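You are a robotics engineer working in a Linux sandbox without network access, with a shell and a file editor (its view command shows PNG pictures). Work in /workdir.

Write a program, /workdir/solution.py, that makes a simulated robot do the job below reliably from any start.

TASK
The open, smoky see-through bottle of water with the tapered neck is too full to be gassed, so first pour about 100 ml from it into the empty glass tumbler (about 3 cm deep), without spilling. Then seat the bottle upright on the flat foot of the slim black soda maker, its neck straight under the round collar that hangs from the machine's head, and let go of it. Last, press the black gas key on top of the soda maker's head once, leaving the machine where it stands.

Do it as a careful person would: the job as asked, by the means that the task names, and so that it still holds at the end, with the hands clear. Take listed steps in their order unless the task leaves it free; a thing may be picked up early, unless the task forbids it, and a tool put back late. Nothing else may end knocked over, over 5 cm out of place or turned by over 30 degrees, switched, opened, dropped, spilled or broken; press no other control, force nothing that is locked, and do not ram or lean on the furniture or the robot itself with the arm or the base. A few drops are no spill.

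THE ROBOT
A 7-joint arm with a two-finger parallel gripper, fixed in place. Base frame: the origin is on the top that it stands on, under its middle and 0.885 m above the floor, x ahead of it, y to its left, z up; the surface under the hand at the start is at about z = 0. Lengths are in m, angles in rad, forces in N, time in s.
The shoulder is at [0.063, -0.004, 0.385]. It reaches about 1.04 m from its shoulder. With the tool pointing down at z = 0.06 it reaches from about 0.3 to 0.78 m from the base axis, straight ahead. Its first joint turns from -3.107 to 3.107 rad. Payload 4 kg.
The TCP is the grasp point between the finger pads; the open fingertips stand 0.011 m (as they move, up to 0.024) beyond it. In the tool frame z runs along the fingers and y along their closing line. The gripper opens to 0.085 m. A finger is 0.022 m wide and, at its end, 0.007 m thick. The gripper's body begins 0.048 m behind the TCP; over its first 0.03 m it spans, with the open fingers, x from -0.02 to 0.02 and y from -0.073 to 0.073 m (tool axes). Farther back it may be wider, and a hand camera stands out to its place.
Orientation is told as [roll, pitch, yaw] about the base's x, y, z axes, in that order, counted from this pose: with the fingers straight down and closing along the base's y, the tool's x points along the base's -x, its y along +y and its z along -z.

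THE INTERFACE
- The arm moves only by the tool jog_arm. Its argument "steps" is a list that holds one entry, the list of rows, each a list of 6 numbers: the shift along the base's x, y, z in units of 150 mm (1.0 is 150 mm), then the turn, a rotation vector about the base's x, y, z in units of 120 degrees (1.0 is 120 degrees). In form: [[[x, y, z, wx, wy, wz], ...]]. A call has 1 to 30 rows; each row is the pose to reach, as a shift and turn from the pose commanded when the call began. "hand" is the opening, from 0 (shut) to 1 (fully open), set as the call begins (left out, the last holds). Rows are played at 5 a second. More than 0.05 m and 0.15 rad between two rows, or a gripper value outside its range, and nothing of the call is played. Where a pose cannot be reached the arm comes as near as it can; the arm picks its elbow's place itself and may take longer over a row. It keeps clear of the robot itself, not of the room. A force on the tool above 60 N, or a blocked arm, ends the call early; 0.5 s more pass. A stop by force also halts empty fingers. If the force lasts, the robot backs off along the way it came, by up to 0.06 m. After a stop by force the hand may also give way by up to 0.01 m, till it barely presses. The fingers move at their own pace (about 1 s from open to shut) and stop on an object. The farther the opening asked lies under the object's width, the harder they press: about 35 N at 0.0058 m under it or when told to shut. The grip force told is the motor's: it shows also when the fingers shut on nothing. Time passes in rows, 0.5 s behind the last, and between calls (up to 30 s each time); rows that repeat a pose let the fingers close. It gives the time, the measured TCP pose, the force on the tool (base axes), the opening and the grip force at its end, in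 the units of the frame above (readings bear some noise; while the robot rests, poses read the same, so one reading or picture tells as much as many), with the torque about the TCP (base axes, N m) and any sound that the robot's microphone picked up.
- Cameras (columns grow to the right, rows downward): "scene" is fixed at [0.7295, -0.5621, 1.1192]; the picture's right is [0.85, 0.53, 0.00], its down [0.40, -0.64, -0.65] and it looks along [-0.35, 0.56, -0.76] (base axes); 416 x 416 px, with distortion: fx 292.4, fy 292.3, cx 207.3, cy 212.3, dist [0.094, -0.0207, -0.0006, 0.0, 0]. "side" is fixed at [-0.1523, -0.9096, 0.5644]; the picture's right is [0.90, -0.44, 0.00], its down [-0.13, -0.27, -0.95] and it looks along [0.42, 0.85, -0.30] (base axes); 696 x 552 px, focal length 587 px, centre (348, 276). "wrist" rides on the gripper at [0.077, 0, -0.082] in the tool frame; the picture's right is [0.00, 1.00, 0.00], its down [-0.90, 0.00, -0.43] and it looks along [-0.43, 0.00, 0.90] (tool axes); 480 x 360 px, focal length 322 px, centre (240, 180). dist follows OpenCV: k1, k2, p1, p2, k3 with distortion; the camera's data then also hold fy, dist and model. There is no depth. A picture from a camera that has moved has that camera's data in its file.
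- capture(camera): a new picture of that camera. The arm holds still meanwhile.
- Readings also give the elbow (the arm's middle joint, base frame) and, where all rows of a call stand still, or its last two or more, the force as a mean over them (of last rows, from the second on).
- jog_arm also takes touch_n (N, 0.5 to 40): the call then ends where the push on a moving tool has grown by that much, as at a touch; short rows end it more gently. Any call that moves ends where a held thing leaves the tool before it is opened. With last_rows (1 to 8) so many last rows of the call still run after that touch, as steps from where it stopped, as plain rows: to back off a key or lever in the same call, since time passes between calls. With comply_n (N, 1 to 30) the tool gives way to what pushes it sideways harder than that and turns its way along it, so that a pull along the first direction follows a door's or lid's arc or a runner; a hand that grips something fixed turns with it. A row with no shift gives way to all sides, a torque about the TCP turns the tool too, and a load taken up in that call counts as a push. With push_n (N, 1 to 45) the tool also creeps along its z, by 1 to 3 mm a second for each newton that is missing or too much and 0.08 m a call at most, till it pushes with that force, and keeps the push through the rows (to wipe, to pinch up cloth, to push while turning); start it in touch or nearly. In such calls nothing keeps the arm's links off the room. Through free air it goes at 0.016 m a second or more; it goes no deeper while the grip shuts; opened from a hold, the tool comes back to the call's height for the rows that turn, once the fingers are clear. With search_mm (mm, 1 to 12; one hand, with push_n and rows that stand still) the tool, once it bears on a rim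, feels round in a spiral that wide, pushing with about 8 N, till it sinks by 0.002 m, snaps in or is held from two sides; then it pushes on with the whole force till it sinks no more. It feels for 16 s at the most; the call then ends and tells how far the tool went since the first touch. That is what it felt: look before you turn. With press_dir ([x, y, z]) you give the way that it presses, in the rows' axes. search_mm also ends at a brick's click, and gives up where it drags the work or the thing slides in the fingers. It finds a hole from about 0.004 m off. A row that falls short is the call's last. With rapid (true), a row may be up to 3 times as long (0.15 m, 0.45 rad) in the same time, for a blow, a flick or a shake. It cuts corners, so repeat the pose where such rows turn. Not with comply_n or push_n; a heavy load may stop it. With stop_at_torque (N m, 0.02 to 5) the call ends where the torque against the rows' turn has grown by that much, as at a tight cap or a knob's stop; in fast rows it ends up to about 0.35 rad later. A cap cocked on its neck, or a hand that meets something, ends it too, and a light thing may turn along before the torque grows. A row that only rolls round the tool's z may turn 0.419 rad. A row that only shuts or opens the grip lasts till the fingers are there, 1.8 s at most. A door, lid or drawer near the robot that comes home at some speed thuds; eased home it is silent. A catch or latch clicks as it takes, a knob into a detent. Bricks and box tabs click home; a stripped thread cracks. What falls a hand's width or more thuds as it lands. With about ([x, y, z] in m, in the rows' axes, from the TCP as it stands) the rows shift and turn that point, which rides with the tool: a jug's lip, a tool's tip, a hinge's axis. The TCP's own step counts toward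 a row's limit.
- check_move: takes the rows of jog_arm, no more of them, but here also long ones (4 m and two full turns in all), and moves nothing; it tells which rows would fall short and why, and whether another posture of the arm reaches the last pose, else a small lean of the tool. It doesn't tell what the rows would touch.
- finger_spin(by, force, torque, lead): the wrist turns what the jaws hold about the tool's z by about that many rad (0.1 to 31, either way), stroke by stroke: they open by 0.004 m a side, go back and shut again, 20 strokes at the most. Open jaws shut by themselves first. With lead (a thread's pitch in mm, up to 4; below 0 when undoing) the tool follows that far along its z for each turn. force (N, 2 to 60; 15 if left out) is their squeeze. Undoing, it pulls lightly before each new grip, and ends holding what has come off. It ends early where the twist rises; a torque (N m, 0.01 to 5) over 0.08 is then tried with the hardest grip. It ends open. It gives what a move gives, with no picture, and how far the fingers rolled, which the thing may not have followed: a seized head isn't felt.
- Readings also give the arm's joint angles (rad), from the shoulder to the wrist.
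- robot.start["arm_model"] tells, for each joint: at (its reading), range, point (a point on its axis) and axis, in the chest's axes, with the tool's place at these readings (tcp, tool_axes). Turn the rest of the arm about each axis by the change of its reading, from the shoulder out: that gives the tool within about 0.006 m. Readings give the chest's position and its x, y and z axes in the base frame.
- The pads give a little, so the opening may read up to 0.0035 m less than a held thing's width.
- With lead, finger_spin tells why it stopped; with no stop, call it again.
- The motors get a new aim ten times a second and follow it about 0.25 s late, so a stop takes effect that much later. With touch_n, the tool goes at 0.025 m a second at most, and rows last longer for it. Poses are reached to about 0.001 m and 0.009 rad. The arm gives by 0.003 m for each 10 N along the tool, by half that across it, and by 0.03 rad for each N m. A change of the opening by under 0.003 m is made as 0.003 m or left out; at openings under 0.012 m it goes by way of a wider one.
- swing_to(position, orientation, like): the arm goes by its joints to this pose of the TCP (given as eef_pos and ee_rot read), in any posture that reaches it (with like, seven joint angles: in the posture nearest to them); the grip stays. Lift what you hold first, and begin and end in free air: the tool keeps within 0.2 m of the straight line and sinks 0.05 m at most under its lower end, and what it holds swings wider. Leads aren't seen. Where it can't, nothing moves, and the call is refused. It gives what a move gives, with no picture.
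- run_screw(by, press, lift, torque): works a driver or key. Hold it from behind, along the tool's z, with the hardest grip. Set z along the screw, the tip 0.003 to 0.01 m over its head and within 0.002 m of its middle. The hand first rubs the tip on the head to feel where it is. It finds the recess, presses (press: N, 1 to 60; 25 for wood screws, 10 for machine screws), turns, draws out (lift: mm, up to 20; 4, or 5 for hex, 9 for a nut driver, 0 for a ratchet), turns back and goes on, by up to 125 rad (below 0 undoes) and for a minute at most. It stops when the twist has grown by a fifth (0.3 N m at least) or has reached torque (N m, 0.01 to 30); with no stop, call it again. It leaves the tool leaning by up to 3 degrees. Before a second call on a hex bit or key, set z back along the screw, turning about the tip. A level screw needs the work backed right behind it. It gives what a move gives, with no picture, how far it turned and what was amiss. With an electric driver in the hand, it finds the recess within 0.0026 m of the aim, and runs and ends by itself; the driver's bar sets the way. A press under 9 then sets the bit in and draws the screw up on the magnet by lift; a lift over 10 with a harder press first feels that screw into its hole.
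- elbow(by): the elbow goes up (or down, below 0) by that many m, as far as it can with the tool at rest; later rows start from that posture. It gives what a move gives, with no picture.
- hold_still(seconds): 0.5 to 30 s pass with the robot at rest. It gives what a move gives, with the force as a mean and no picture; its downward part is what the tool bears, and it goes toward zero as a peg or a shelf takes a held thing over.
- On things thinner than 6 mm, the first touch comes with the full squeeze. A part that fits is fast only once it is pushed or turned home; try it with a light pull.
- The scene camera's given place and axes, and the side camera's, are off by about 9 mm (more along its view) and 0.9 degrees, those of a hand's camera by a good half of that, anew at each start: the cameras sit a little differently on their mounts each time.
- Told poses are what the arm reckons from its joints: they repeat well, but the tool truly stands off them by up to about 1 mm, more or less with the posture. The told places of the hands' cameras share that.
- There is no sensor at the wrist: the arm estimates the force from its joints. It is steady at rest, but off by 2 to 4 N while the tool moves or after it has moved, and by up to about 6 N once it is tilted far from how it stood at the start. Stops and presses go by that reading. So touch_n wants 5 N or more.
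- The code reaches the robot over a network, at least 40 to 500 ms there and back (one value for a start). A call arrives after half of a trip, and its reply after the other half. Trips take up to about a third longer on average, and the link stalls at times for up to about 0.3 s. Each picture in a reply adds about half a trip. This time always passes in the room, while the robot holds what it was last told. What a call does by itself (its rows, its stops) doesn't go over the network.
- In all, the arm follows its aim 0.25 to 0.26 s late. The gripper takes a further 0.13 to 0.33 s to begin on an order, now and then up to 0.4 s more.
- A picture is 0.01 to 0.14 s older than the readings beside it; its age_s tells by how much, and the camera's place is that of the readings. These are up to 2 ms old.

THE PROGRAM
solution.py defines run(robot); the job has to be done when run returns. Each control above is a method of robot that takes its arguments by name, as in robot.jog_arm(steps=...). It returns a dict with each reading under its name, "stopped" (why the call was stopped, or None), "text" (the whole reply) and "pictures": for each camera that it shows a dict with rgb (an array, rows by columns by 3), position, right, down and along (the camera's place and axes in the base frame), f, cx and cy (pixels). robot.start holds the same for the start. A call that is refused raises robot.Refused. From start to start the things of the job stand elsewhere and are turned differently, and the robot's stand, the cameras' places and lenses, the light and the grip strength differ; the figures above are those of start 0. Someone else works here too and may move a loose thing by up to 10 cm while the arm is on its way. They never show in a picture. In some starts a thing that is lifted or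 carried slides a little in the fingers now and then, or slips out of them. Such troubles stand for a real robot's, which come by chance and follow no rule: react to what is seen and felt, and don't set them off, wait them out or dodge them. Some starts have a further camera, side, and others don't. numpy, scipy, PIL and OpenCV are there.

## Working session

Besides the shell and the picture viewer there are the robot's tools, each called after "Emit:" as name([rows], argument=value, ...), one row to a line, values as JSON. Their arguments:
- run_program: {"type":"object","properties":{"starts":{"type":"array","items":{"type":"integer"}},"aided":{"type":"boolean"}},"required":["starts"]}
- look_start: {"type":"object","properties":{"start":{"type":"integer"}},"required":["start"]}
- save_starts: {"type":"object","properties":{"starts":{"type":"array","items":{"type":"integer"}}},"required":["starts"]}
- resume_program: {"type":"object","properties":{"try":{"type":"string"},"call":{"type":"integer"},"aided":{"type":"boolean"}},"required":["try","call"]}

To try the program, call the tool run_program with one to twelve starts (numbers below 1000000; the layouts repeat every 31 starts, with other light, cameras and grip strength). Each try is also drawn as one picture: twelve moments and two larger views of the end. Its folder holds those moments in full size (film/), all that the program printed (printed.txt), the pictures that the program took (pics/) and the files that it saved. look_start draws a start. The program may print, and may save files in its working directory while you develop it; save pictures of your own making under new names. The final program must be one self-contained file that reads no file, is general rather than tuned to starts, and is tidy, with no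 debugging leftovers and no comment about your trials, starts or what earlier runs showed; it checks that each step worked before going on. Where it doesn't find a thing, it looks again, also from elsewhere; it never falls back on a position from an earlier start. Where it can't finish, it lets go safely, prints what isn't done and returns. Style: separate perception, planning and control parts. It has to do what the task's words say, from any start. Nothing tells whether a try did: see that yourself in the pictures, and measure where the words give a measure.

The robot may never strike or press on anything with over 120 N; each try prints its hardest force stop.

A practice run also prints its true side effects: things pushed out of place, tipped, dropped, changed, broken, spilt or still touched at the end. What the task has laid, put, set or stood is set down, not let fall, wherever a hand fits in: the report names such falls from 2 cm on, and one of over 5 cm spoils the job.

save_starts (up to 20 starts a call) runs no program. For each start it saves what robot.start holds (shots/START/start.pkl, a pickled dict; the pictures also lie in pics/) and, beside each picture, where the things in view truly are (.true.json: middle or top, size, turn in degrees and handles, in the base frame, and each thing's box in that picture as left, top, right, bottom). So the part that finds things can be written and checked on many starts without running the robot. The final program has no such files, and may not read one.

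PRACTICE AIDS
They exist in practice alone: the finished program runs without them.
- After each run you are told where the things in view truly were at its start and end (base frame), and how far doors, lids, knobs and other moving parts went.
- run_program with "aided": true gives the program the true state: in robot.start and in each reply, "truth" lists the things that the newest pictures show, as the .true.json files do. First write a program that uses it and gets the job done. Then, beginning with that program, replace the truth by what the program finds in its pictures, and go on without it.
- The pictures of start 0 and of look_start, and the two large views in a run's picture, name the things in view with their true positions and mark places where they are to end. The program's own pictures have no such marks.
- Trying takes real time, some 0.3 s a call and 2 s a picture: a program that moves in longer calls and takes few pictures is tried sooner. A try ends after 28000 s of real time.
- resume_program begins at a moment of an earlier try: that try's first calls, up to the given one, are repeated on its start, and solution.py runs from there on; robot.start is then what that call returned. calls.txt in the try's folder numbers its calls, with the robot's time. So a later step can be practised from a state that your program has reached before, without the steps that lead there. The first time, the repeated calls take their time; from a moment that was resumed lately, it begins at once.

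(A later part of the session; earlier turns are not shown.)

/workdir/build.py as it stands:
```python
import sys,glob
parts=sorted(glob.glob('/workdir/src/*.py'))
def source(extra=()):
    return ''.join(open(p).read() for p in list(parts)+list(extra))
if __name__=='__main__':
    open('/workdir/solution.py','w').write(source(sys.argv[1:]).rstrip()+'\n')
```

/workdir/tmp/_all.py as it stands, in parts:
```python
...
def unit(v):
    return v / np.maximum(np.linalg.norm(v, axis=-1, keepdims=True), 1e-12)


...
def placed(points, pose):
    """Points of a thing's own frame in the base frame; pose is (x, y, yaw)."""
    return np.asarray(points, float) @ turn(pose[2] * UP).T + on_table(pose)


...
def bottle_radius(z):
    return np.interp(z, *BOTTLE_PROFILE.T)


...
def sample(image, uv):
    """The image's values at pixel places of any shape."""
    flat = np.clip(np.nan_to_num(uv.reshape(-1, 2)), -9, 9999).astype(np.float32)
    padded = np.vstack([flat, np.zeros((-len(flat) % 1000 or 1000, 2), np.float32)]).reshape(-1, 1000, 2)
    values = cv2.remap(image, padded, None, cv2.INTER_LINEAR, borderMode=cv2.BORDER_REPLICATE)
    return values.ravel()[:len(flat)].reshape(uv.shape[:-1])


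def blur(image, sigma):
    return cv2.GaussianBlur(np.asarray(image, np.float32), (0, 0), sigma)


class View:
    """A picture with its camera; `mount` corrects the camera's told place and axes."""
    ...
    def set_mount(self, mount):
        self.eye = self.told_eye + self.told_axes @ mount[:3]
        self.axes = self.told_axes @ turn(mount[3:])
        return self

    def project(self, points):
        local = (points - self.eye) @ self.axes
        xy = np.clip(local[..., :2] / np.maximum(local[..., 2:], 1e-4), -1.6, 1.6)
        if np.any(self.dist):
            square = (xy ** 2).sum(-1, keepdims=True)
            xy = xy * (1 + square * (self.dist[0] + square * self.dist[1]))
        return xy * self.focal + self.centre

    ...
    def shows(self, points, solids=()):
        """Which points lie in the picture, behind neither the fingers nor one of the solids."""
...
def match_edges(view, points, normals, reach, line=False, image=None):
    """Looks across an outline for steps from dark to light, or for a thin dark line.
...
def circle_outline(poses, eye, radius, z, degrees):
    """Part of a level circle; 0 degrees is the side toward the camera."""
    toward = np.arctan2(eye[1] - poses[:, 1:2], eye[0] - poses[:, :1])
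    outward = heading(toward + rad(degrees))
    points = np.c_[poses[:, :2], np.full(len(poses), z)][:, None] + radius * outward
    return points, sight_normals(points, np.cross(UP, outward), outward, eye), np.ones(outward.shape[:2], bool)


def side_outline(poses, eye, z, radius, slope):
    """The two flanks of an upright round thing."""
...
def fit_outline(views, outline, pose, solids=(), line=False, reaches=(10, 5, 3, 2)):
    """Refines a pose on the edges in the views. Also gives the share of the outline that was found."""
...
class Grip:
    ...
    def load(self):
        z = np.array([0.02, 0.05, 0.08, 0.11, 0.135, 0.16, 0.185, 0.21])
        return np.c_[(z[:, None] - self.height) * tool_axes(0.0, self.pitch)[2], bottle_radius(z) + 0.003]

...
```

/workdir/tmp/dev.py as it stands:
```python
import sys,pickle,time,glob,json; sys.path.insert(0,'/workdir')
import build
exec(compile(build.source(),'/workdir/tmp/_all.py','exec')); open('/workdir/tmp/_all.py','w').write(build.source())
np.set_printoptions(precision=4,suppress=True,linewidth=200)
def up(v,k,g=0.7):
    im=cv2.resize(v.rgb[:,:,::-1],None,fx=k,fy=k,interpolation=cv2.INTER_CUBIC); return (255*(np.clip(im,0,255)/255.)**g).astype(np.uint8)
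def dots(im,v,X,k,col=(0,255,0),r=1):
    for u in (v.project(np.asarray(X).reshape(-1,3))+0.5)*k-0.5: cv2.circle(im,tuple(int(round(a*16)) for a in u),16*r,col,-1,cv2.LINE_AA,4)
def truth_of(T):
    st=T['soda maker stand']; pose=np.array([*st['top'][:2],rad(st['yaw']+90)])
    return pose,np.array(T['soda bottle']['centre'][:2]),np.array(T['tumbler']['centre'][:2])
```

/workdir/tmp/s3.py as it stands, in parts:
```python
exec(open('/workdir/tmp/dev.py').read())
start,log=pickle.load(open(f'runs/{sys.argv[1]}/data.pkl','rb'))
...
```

View /workdir/tmp/v.png

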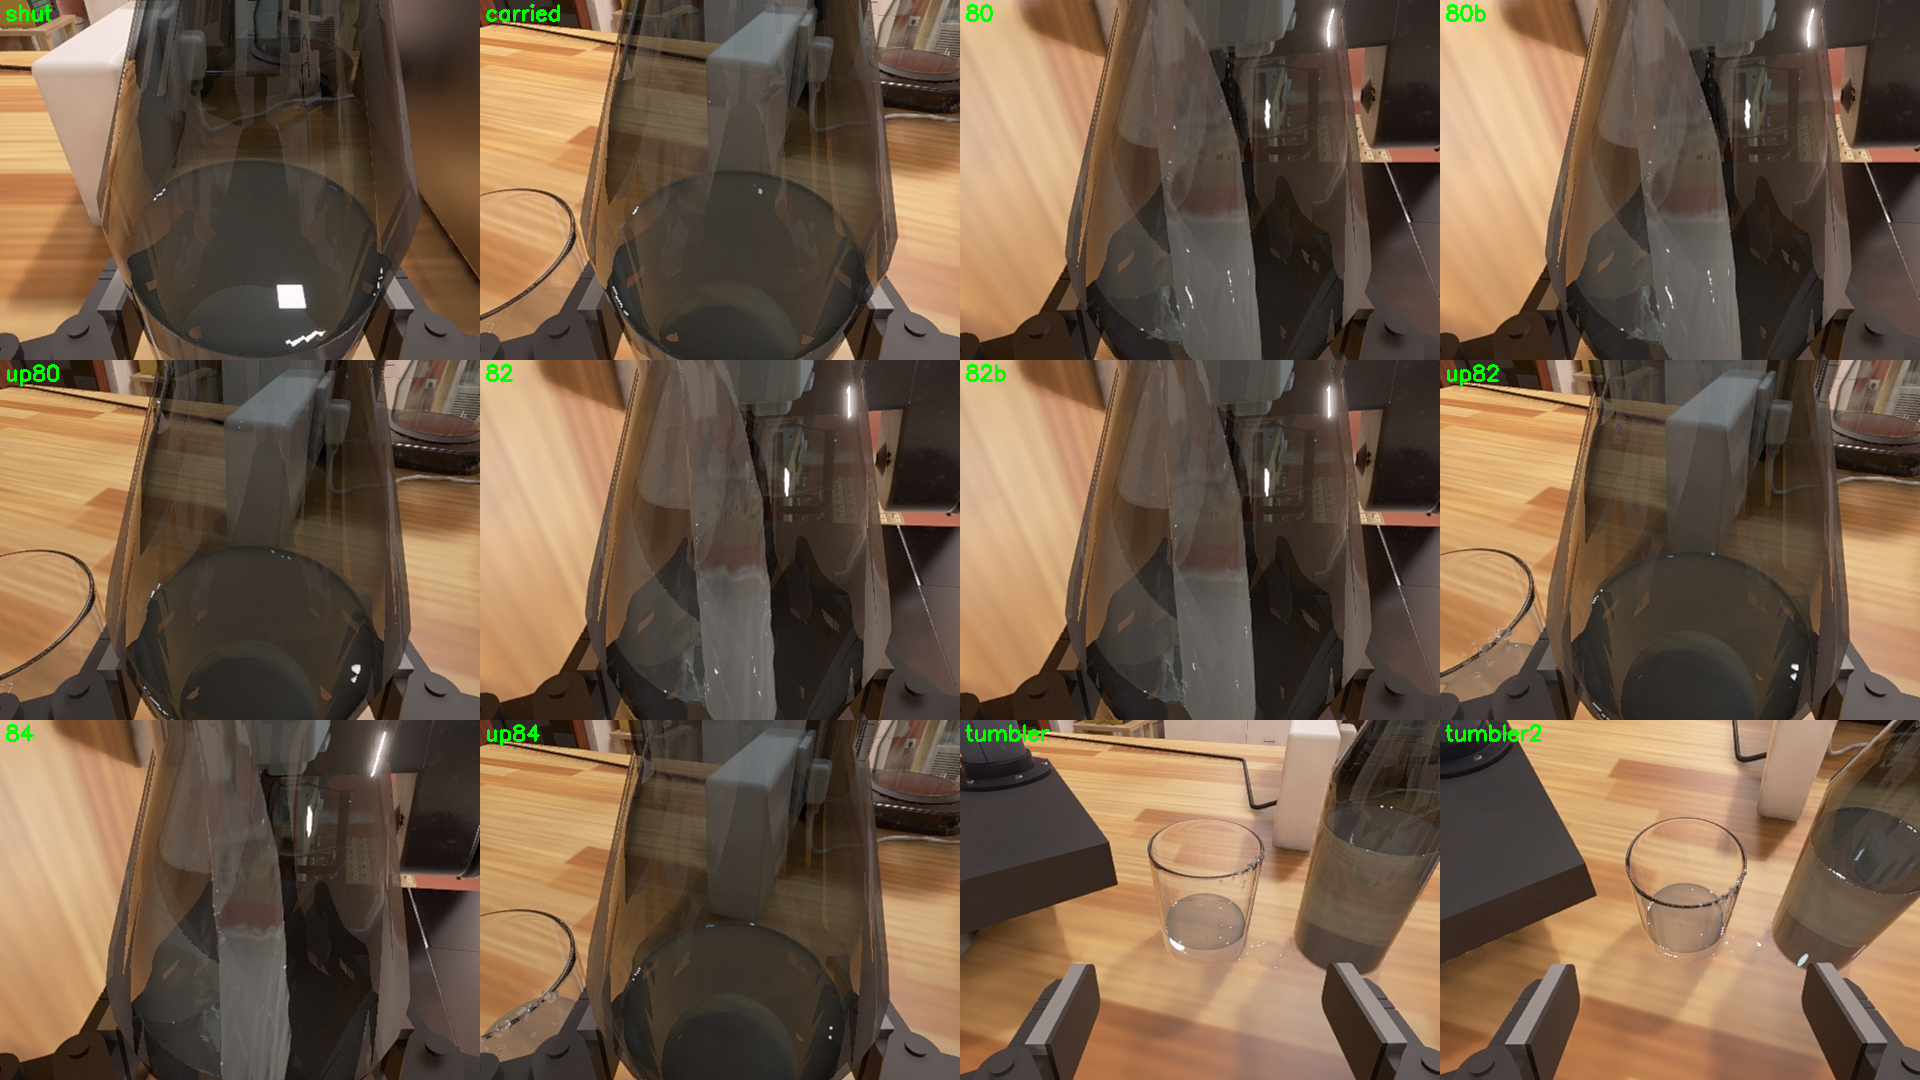

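```bash
cd /workdir; cat > tmp/s4.py <<'EOF'
exec(open('/workdir/tmp/dev.py').read())
ims=[]
for a in sys.argv[1:]:
    run,tag,cam=(a.split(':')+['wrist'])[:3]
    start,log=pickle.load(open(f'runs/{run}/data.pkl','rb'))[:2]
    for l in log:
        if l[0]==tag and cam in l[1]:
            im=l[1][cam]['rgb'][:,:,::-1].copy(); im=(255*(im/255.)**0.75).astype(np.uint8); im=cv2.resize(im,(640,480),interpolation=cv2.INTER_CUBIC); cv2.putText(im,a,(5,20),0,0.6,(0,255,0),2); ims.append(im); break
n=3
while len(ims)%n: ims.append(ims[0]*0)
cv2.imwrite('tmp/v.png',np.vstack([np.hstack(ims[i:i+n]) for i in range(0,len(ims),n)]))
EOF
python tmp/s4.py 007_start5:up80 007_start5:up82 007_start5:up84 007_start5:tumbler2 007_start5:84:side 007_start2:tumbler 007_start6:tumbler 007_start2:84:side 007_start6:84:side 007_start3:84:side 007_start5:off
```

```text
(no output)
```

View /workdir/tmp/v.png

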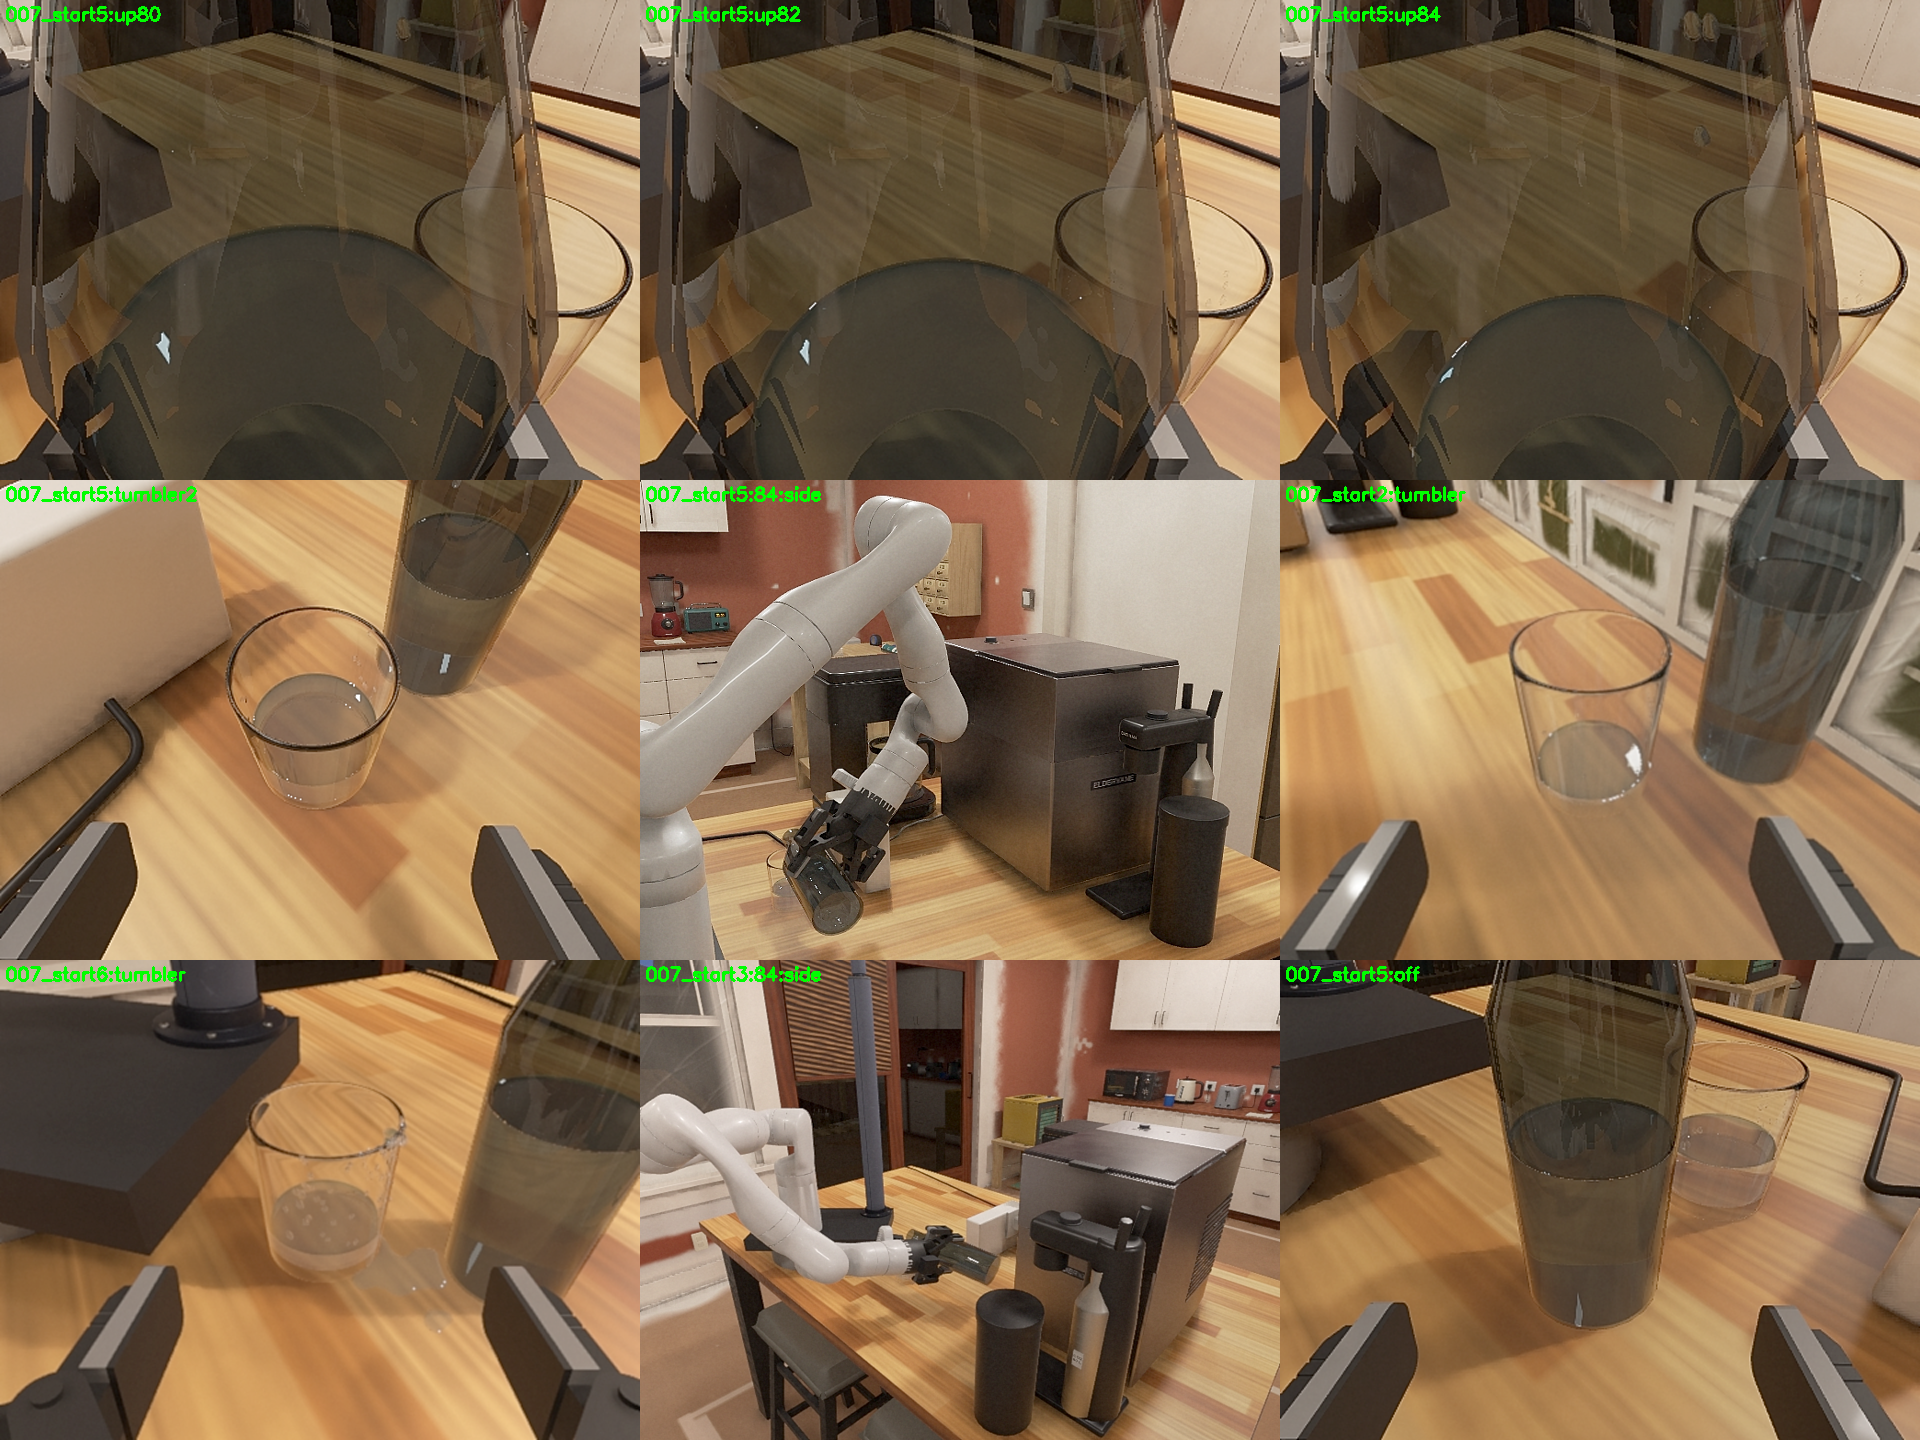

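```bash
cd /workdir; cat > tmp/t2.py <<'EOF'
exec(open('/workdir/tmp/dev.py').read())
rng=np.random.default_rng(0)
for s in [0,2,3,5,6,8,11,14]:
    start,T,log=pickle.load(open(f'runs/005_start{s}/data.pkl','rb'))
    m=np.load(f'tmp/m{s}.npy'); pose,bo,tu=truth_of(T)
    V={}
    for tag,pic,tcp,ax in log: V.setdefault(tag,[]).append(View(pic).set_mount(m))
    out=[]
    for name,tags,outline,p,line in [('B',['bottle'],bottle_outline,bo,False),('',['bottle_low'],bottle_outline,bo,False),('T',['tumbler'],tumbler_outline,tu,True),('',['tumbler_low'],tumbler_outline,tu,True),('M',['maker','maker_top'],soda_maker_outline,pose,False),('C',['maker','maker_top'],canister_outline,placed([0.005,-0.11,0],pose)[:2],False)]:
        vs=sum((V.get(t,[]) for t in tags),[])
        f,sh=fit_outline(vs,outline,p+rng.normal(0,[0.003,0.003,0.01][:len(p)]),line=line)
        out.append('%s %s %.2f'%(name,np.round((f-p)*1000,1),sh))
    print(s,' '.join(out))
EOF
python tmp/t2.py
```

```text
0 B [1.3 3.1] 0.44  [2.8 3.5] 0.73 T [-1.3  1.6] 0.75  [-1.8 -0. ] 0.69 M [ 0.7  1.4 -7. ] 0.67 C [-0.1  0.1] 0.82
2 B [-1.6  1.3] 0.69  [-2.6  1.6] 0.75 T [-0.5 -2.5] 0.81  [-1.3 -1.2] 0.81 M [ 1.7  0.3 -7.4] 0.60 C [ 0.4 -0.7] 0.63
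3 B [-3.3  0.4] 0.58  [-3.7  2.6] 0.94 T [-0.1 -1.5] 0.94  [ 0.4 -0.9] 0.75 M [ 1.2 -0.8  6. ] 0.61 C [-1.3 -1.8] 0.78
5 B [0.9 2. ] 0.71  [1.6 3.5] 0.92 T [ 0.4 -1.1] 0.81  [ 0.4 -1.6] 0.72 M [ 1.3 -1.9 -0.3] 0.67 C [-0.  -0.5] 0.88
6 B [-0.8  3. ] 0.65  [0.2 3.7] 0.85 T [ 1.6 -0.4] 0.75  [ 1.5 -0.4] 0.69 M [ 2.2 -0.9 -2.9] 0.58 C [-1.1 -2.4] 0.67
8 B [-0.8  0.7] 0.73  [-1.7  3.1] 0.77 T [ 0.1 -2.5] 0.97  [-0.2 -1.6] 0.97 M [-2.3  2.3  8.1] 0.61 C [-2.1 -0. ] 0.93
11 B [-1.2  2.2] 0.69  [-1.5  2.3] 0.92 T [-0.7 -1.7] 0.97  [-0.3 -1.5] 0.75 M [1.2 0.4 5.4] 0.61 C [ 0.2 -0.9] 0.89
14 B [-1.2  2.4] 0.77  [-1.3  3. ] 0.77 T [ 1.3 -2.2] 0.75  [ 0.4 -2.6] 0.78 M [ 2.1 -1.8  1.6] 0.62 C [ 0.4 -1.4] 0.70
```

```bash
cd /workdir; cat > tmp/t3.py <<'EOF'
exec(open('/workdir/tmp/dev.py').read())
res={}
ims=[]
for s in [0,2,3,5,6,8,11,14]:
    start,T,log=pickle.load(open(f'runs/005_start{s}/data.pkl','rb'))
    m=np.load(f'tmp/m{s}.npy'); pose,bo,tu=truth_of(T)
    for tag,pic,tcp,ax in log:
        v=View(pic).set_mount(m)
        for t,outline,p,line in [('bottle',bottle_outline,bo,False),('tumbler',tumbler_outline,tu,True)]:
            if tag.startswith(t):
                P,N,U=(a[0] for a in outline(p[None],v.eye))
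                f,ac,con=match_edges(v,P,N,5,line)
                r=((f-v.project(P))*ac).sum(1)*np.linalg.norm(P-v.eye,axis=1)/322*1000
                r[(con<0.08)|~U|~v.shows(P)]=np.nan
                res.setdefault(tag,[]).append(r)
                if tag=='bottle_low' and s in(3,5,6):
                    im=up(v,4); dots(im,v,P,4); ims.append(im[:,640:1280])
np.set_printoptions(precision=1,linewidth=250)
for t,r in res.items():
    r=np.nanmedian(r,0)
    if t.startswith('b'): print(t,'\n L',r[:18],'\n R',r[18:36],'\n base',r[36:43],'top',r[43:])
    else: print(t,r)
cv2.imwrite('tmp/v.png',np.hstack(ims))
EOF
python tmp/t3.py 2>/dev/null
```

```text
tumbler [ 1.3  1.1  0.9  0.9  0.9 -0.1 -0.7 -1.3 -1.6 -2.  -2.1 -2.1 -2.  -2.1 -2.  -1.8 -1.7 -1.5 -1.5 -1.5 -1.4 -1.2 -1.1 -1.1 -1.  -0.9 -0.7 -0.4 -0.2  0.1  0.8  1.4  1.6  1.6  1.6  1.3]
tumbler_low [ 0.7  0.7  0.8  0.8  1.   0.9  0.5 -0.5 -1.5 -1.7 -1.6 -1.5 -1.2 -0.9 -0.7 -0.3 -0.3 -0.1  0.1  0.4 -0.3  0.1 -0.  -0.4 -0.6 -0.5 -0.3 -0.2  0.1  0.9  1.6  1.7  1.4  1.1  0.9  0.7]
bottle 
 L [-2.  -2.3 -1.7 -1.5 -1.3 -1.1 -0.8 -0.7 -0.4  1.8  1.6  1.3  0.4  0.1 -0.1 -0.3 -0.5 -0.3] 
 R [-1.1 -0.9 -0.9 -0.8 -0.1 -0.3 -0.   0.  -0.   2.9  2.7  2.2  1.8  0.7  0.2  0.2 -0.1 -0.5] 
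 base [-1.6 -1.6 -2.1 -2.2 -2.2 -2.5 -2.3] top [-0.6  0.   0.3  0.3  0. ]
bottle_low 
 L [-2.2 -2.  -1.7 -2.  -1.6 -1.3 -1.4 -0.9 -0.8  1.2  1.3  0.2 -0.4 -0.  -0.9 -0.6 -0.8 -0.7] 
 R [-0.9 -0.8 -0.8 -0.5 -0.4 -0.4 -0.3 -0.2 -0.2  1.5  1.7  0.2 -0.2 -0.1  0.3 -0.1  0.5  0.4] 
 base [-1.6 -2.4 -2.6 -2.7 -2.8 -2.9 -2.5] top [-0.5 -0.9  0.4  0.3  0.4]
```

View /workdir/tmp/v.png

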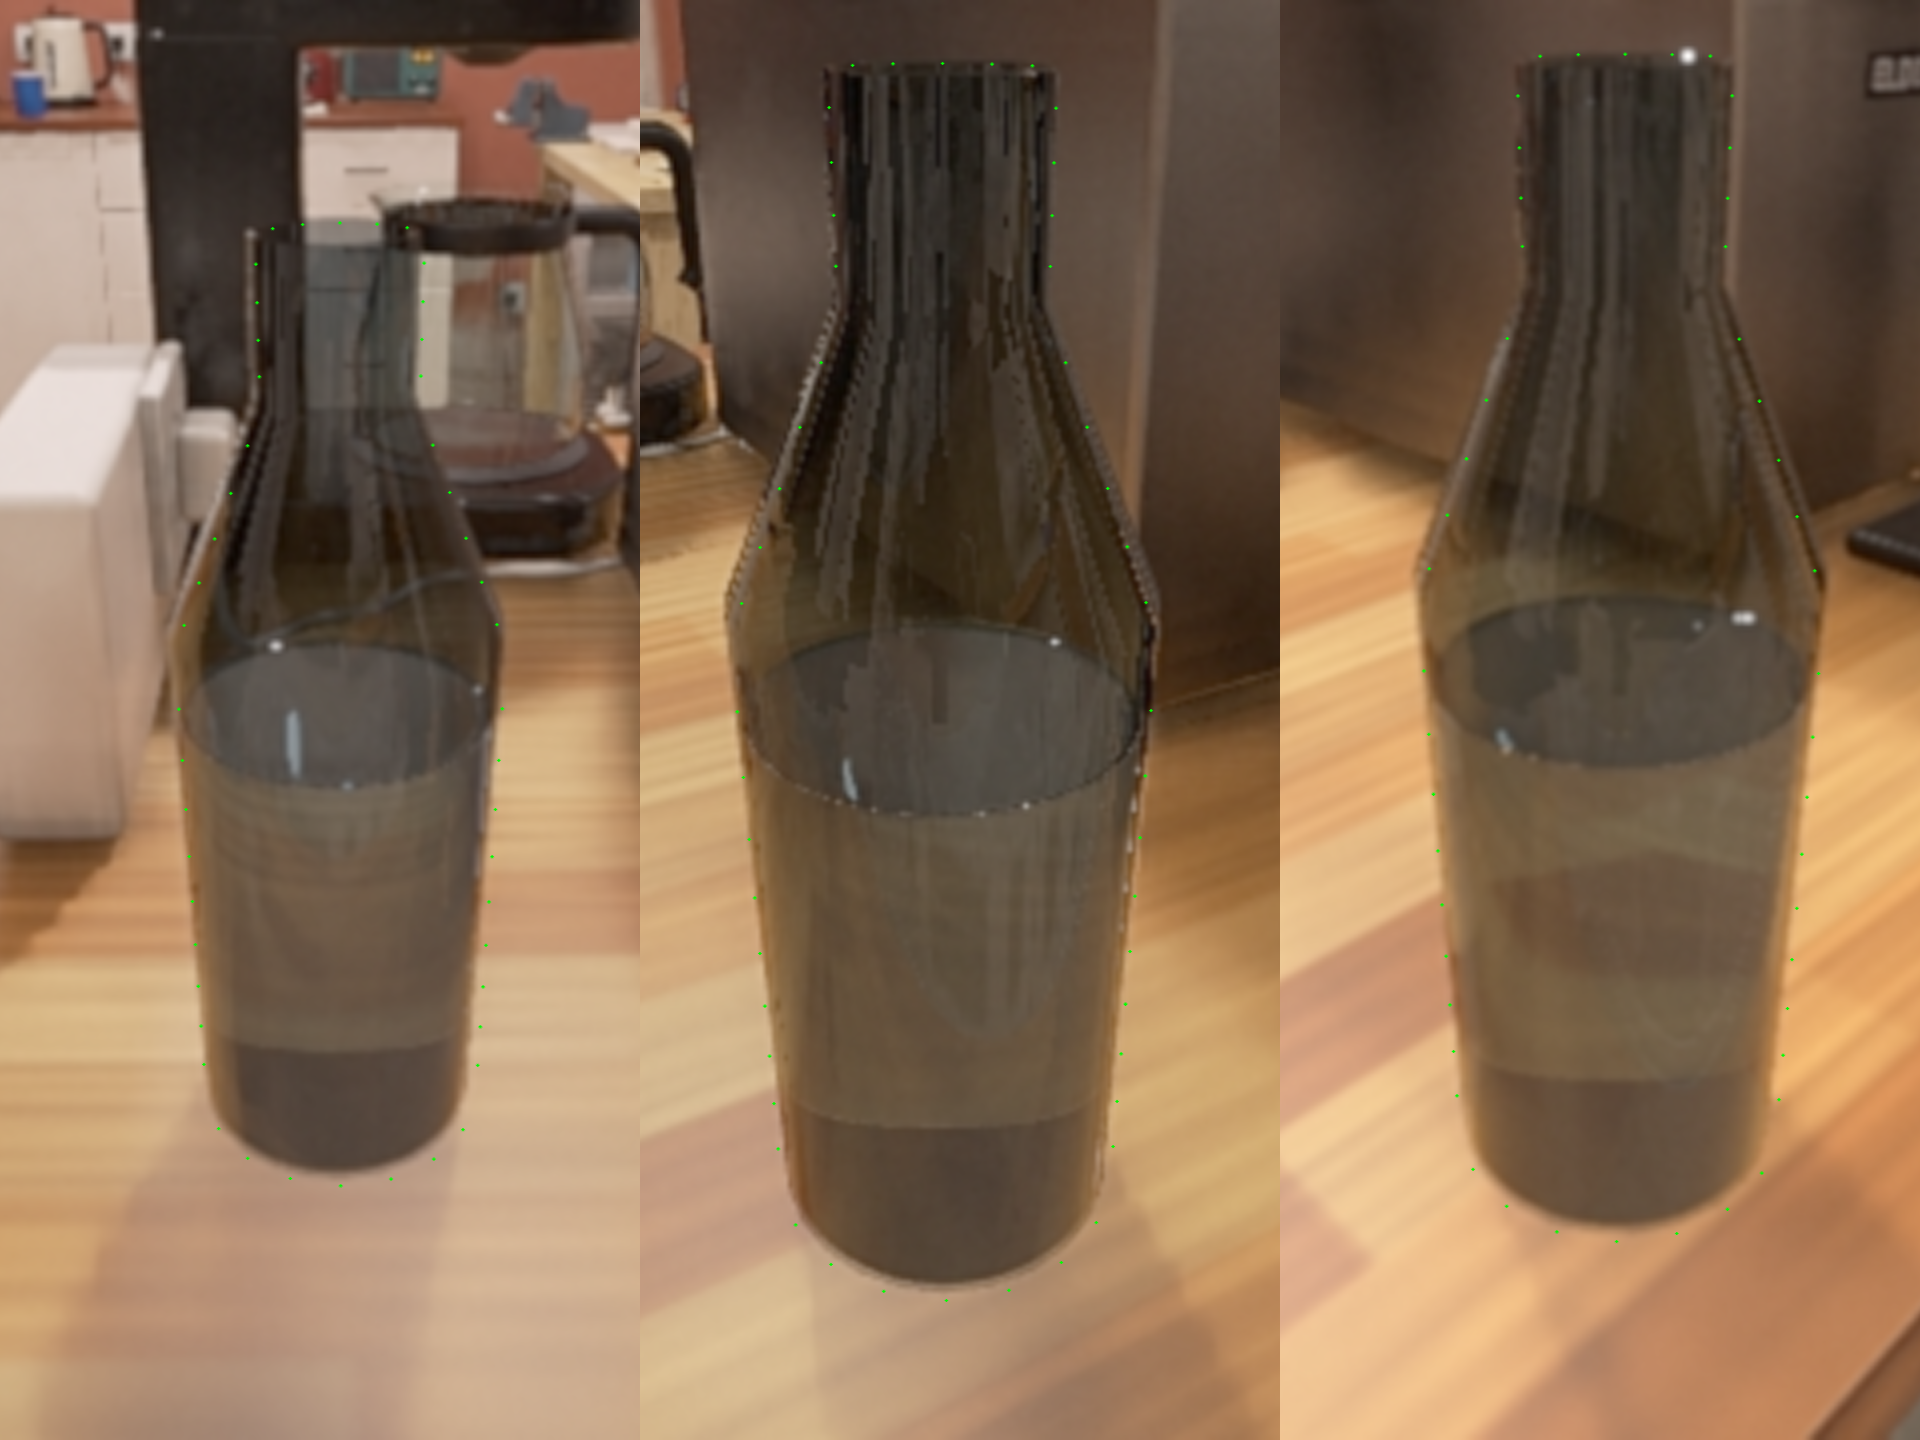

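```bash
cd /workdir; cat > tmp/t4.py <<'EOF'
exec(open('/workdir/tmp/dev.py').read())
ims=[]
for s in [0,2,5,6]:
    start,log=pickle.load(open(f'runs/007_start{s}/data.pkl','rb')); m=np.load(f'tmp/m{s}.npy')
    l=[l for l in log if l[0]=='shut'][0]
    v=View(l[1]['wrist']).set_mount(m); v.rgb=np.float32(l[1]['wrist']['rgb']); b=np.array(l[4]['soda bottle']['centre'][:2])
    z=np.arange(0.06,0.222,0.004); slope=(bottle_radius(z+1e-4)-bottle_radius(z-1e-4))/2e-4
    P,N,U=side_outline(b[None],v.eye,z,bottle_radius(z),slope)
    im=up(v,2,0.6); dots(im,v,P[U],2); dots(im,v,circle_outline(b[None],v.eye,0.0355,0.115,np.arange(0,360,10))[0],2,(0,0,255)); ims.append(im)
cv2.imwrite('tmp/v.png',np.vstack([np.hstack(ims[:2]),np.hstack(ims[2:])]))
EOF
python tmp/t4.py
```

```text
(no output)
```

View /workdir/tmp/v.png

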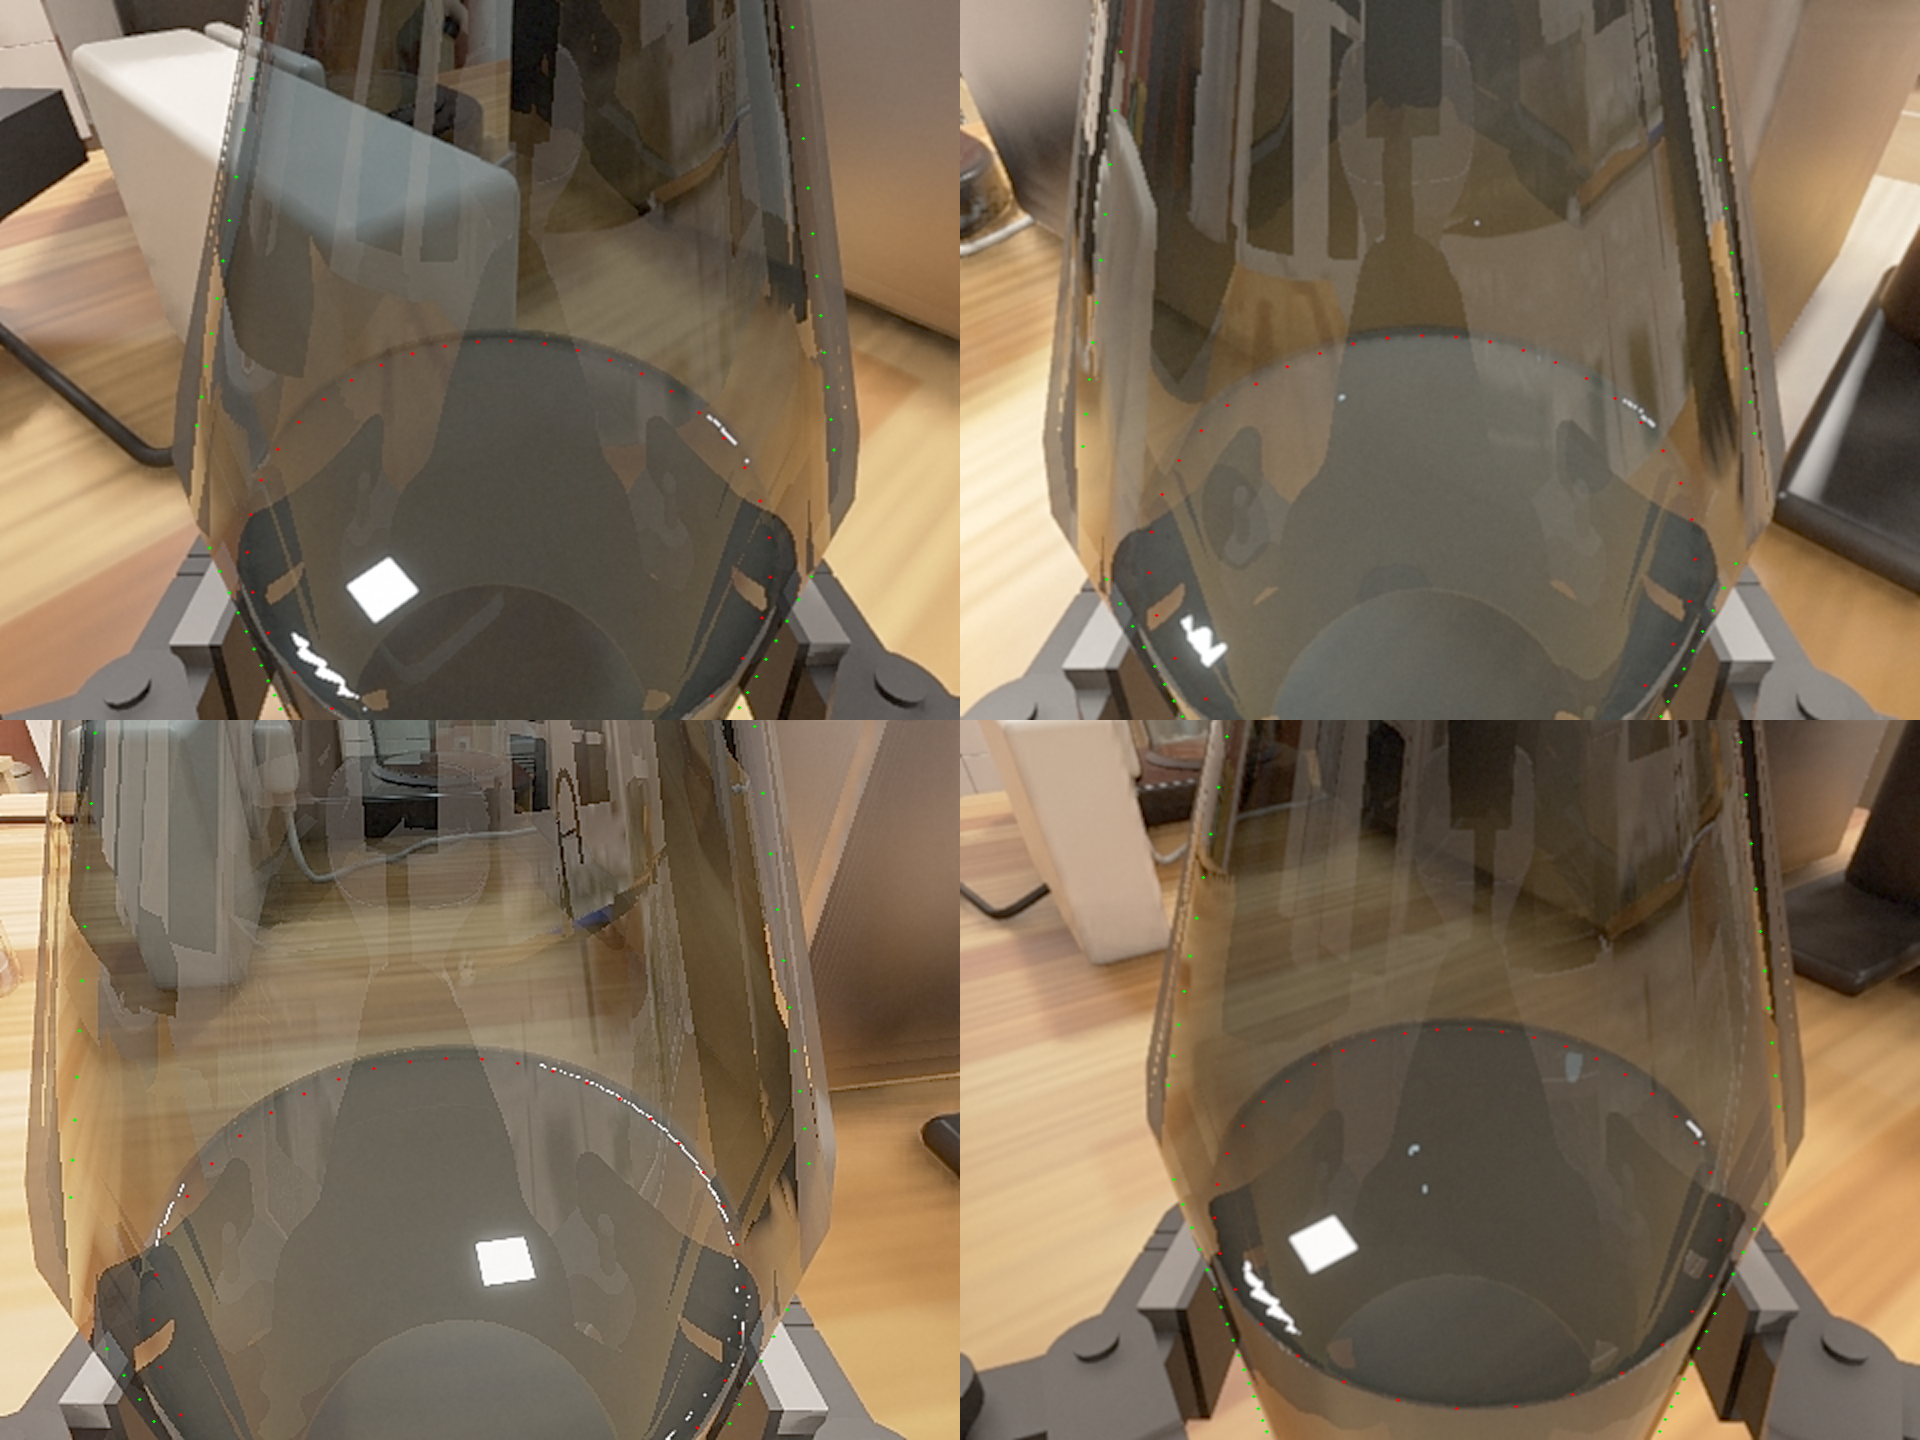

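```bash
cd /workdir; cat > tmp/t5.py <<'EOF'
exec(open('/workdir/tmp/dev.py').read())
# shape fit from in-hand pictures with the bottle standing on the table
import scipy.optimize as so
data=[]
for s in [0,2,3,5,6]:
    start,log=pickle.load(open(f'runs/007_start{s}/data.pkl','rb')); m=np.load(f'tmp/m{s}.npy')
    for l in log:
        if l[0] in('shut','half','pre','off'):
            v=View(l[1]['wrist']).set_mount(m); b=np.array(l[4]['soda bottle']['centre'][:2])
            data.append((l[0],v,b,np.log(blur(v.rgb,0.7)+8)))
ims=[]
for tag in ('shut','half','pre'):
    acc=0
    zz=np.arange(0.2,0.09,-0.0005); rr=np.arange(0.012,0.044,0.0001)
    for t,v,b,L in data:
        if t!=tag and not(tag=='pre' and t=='off'): continue
        row=[]
        for dr in np.arange(-0.005,0.005,0.0001):
            z=zz; sl=np.where((z>0.137)&(z<0.189),-0.405,0); r=np.interp(z,[0,0.137,0.189,1],[0.0375,0.0375,0.0165,0.0165])+dr
            P,N,U=side_outline(b[None],v.eye,z,r,sl)
            uv=v.project(P[0]); ac=unit(v.project(P[0]+1e-4*N[0])-uv)
            g=np.linalg.norm([sample(np.ascontiguousarray(L[...,c]),uv+ac)-sample(np.ascontiguousarray(L[...,c]),uv-ac) for c in range(3)],axis=0)
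            row.append(np.minimum(g/0.4,1)*v.shows(P[0]))
        row=np.array(row).T
        acc=acc+np.hstack([row[:len(zz)][:,::-1],row[len(zz):]])
    ims.append(np.uint8(255*acc/acc.max()))
im=cv2.cvtColor(cv2.resize(np.hstack(ims),None,fx=3,fy=3),cv2.COLOR_GRAY2BGR)
for k in range(6): cv2.line(im,(150+300*k,0),(150+300*k,660),(0,0,255),1)
for z in np.arange(0.1,0.2,0.01): cv2.putText(im,'%d'%round(z*1000),(0,int((0.2-z)/0.0005*3)+4),0,0.4,(0,255,0))
cv2.imwrite('tmp/v.png',im)
EOF
python tmp/t5.py
```

```text
(no output)
```

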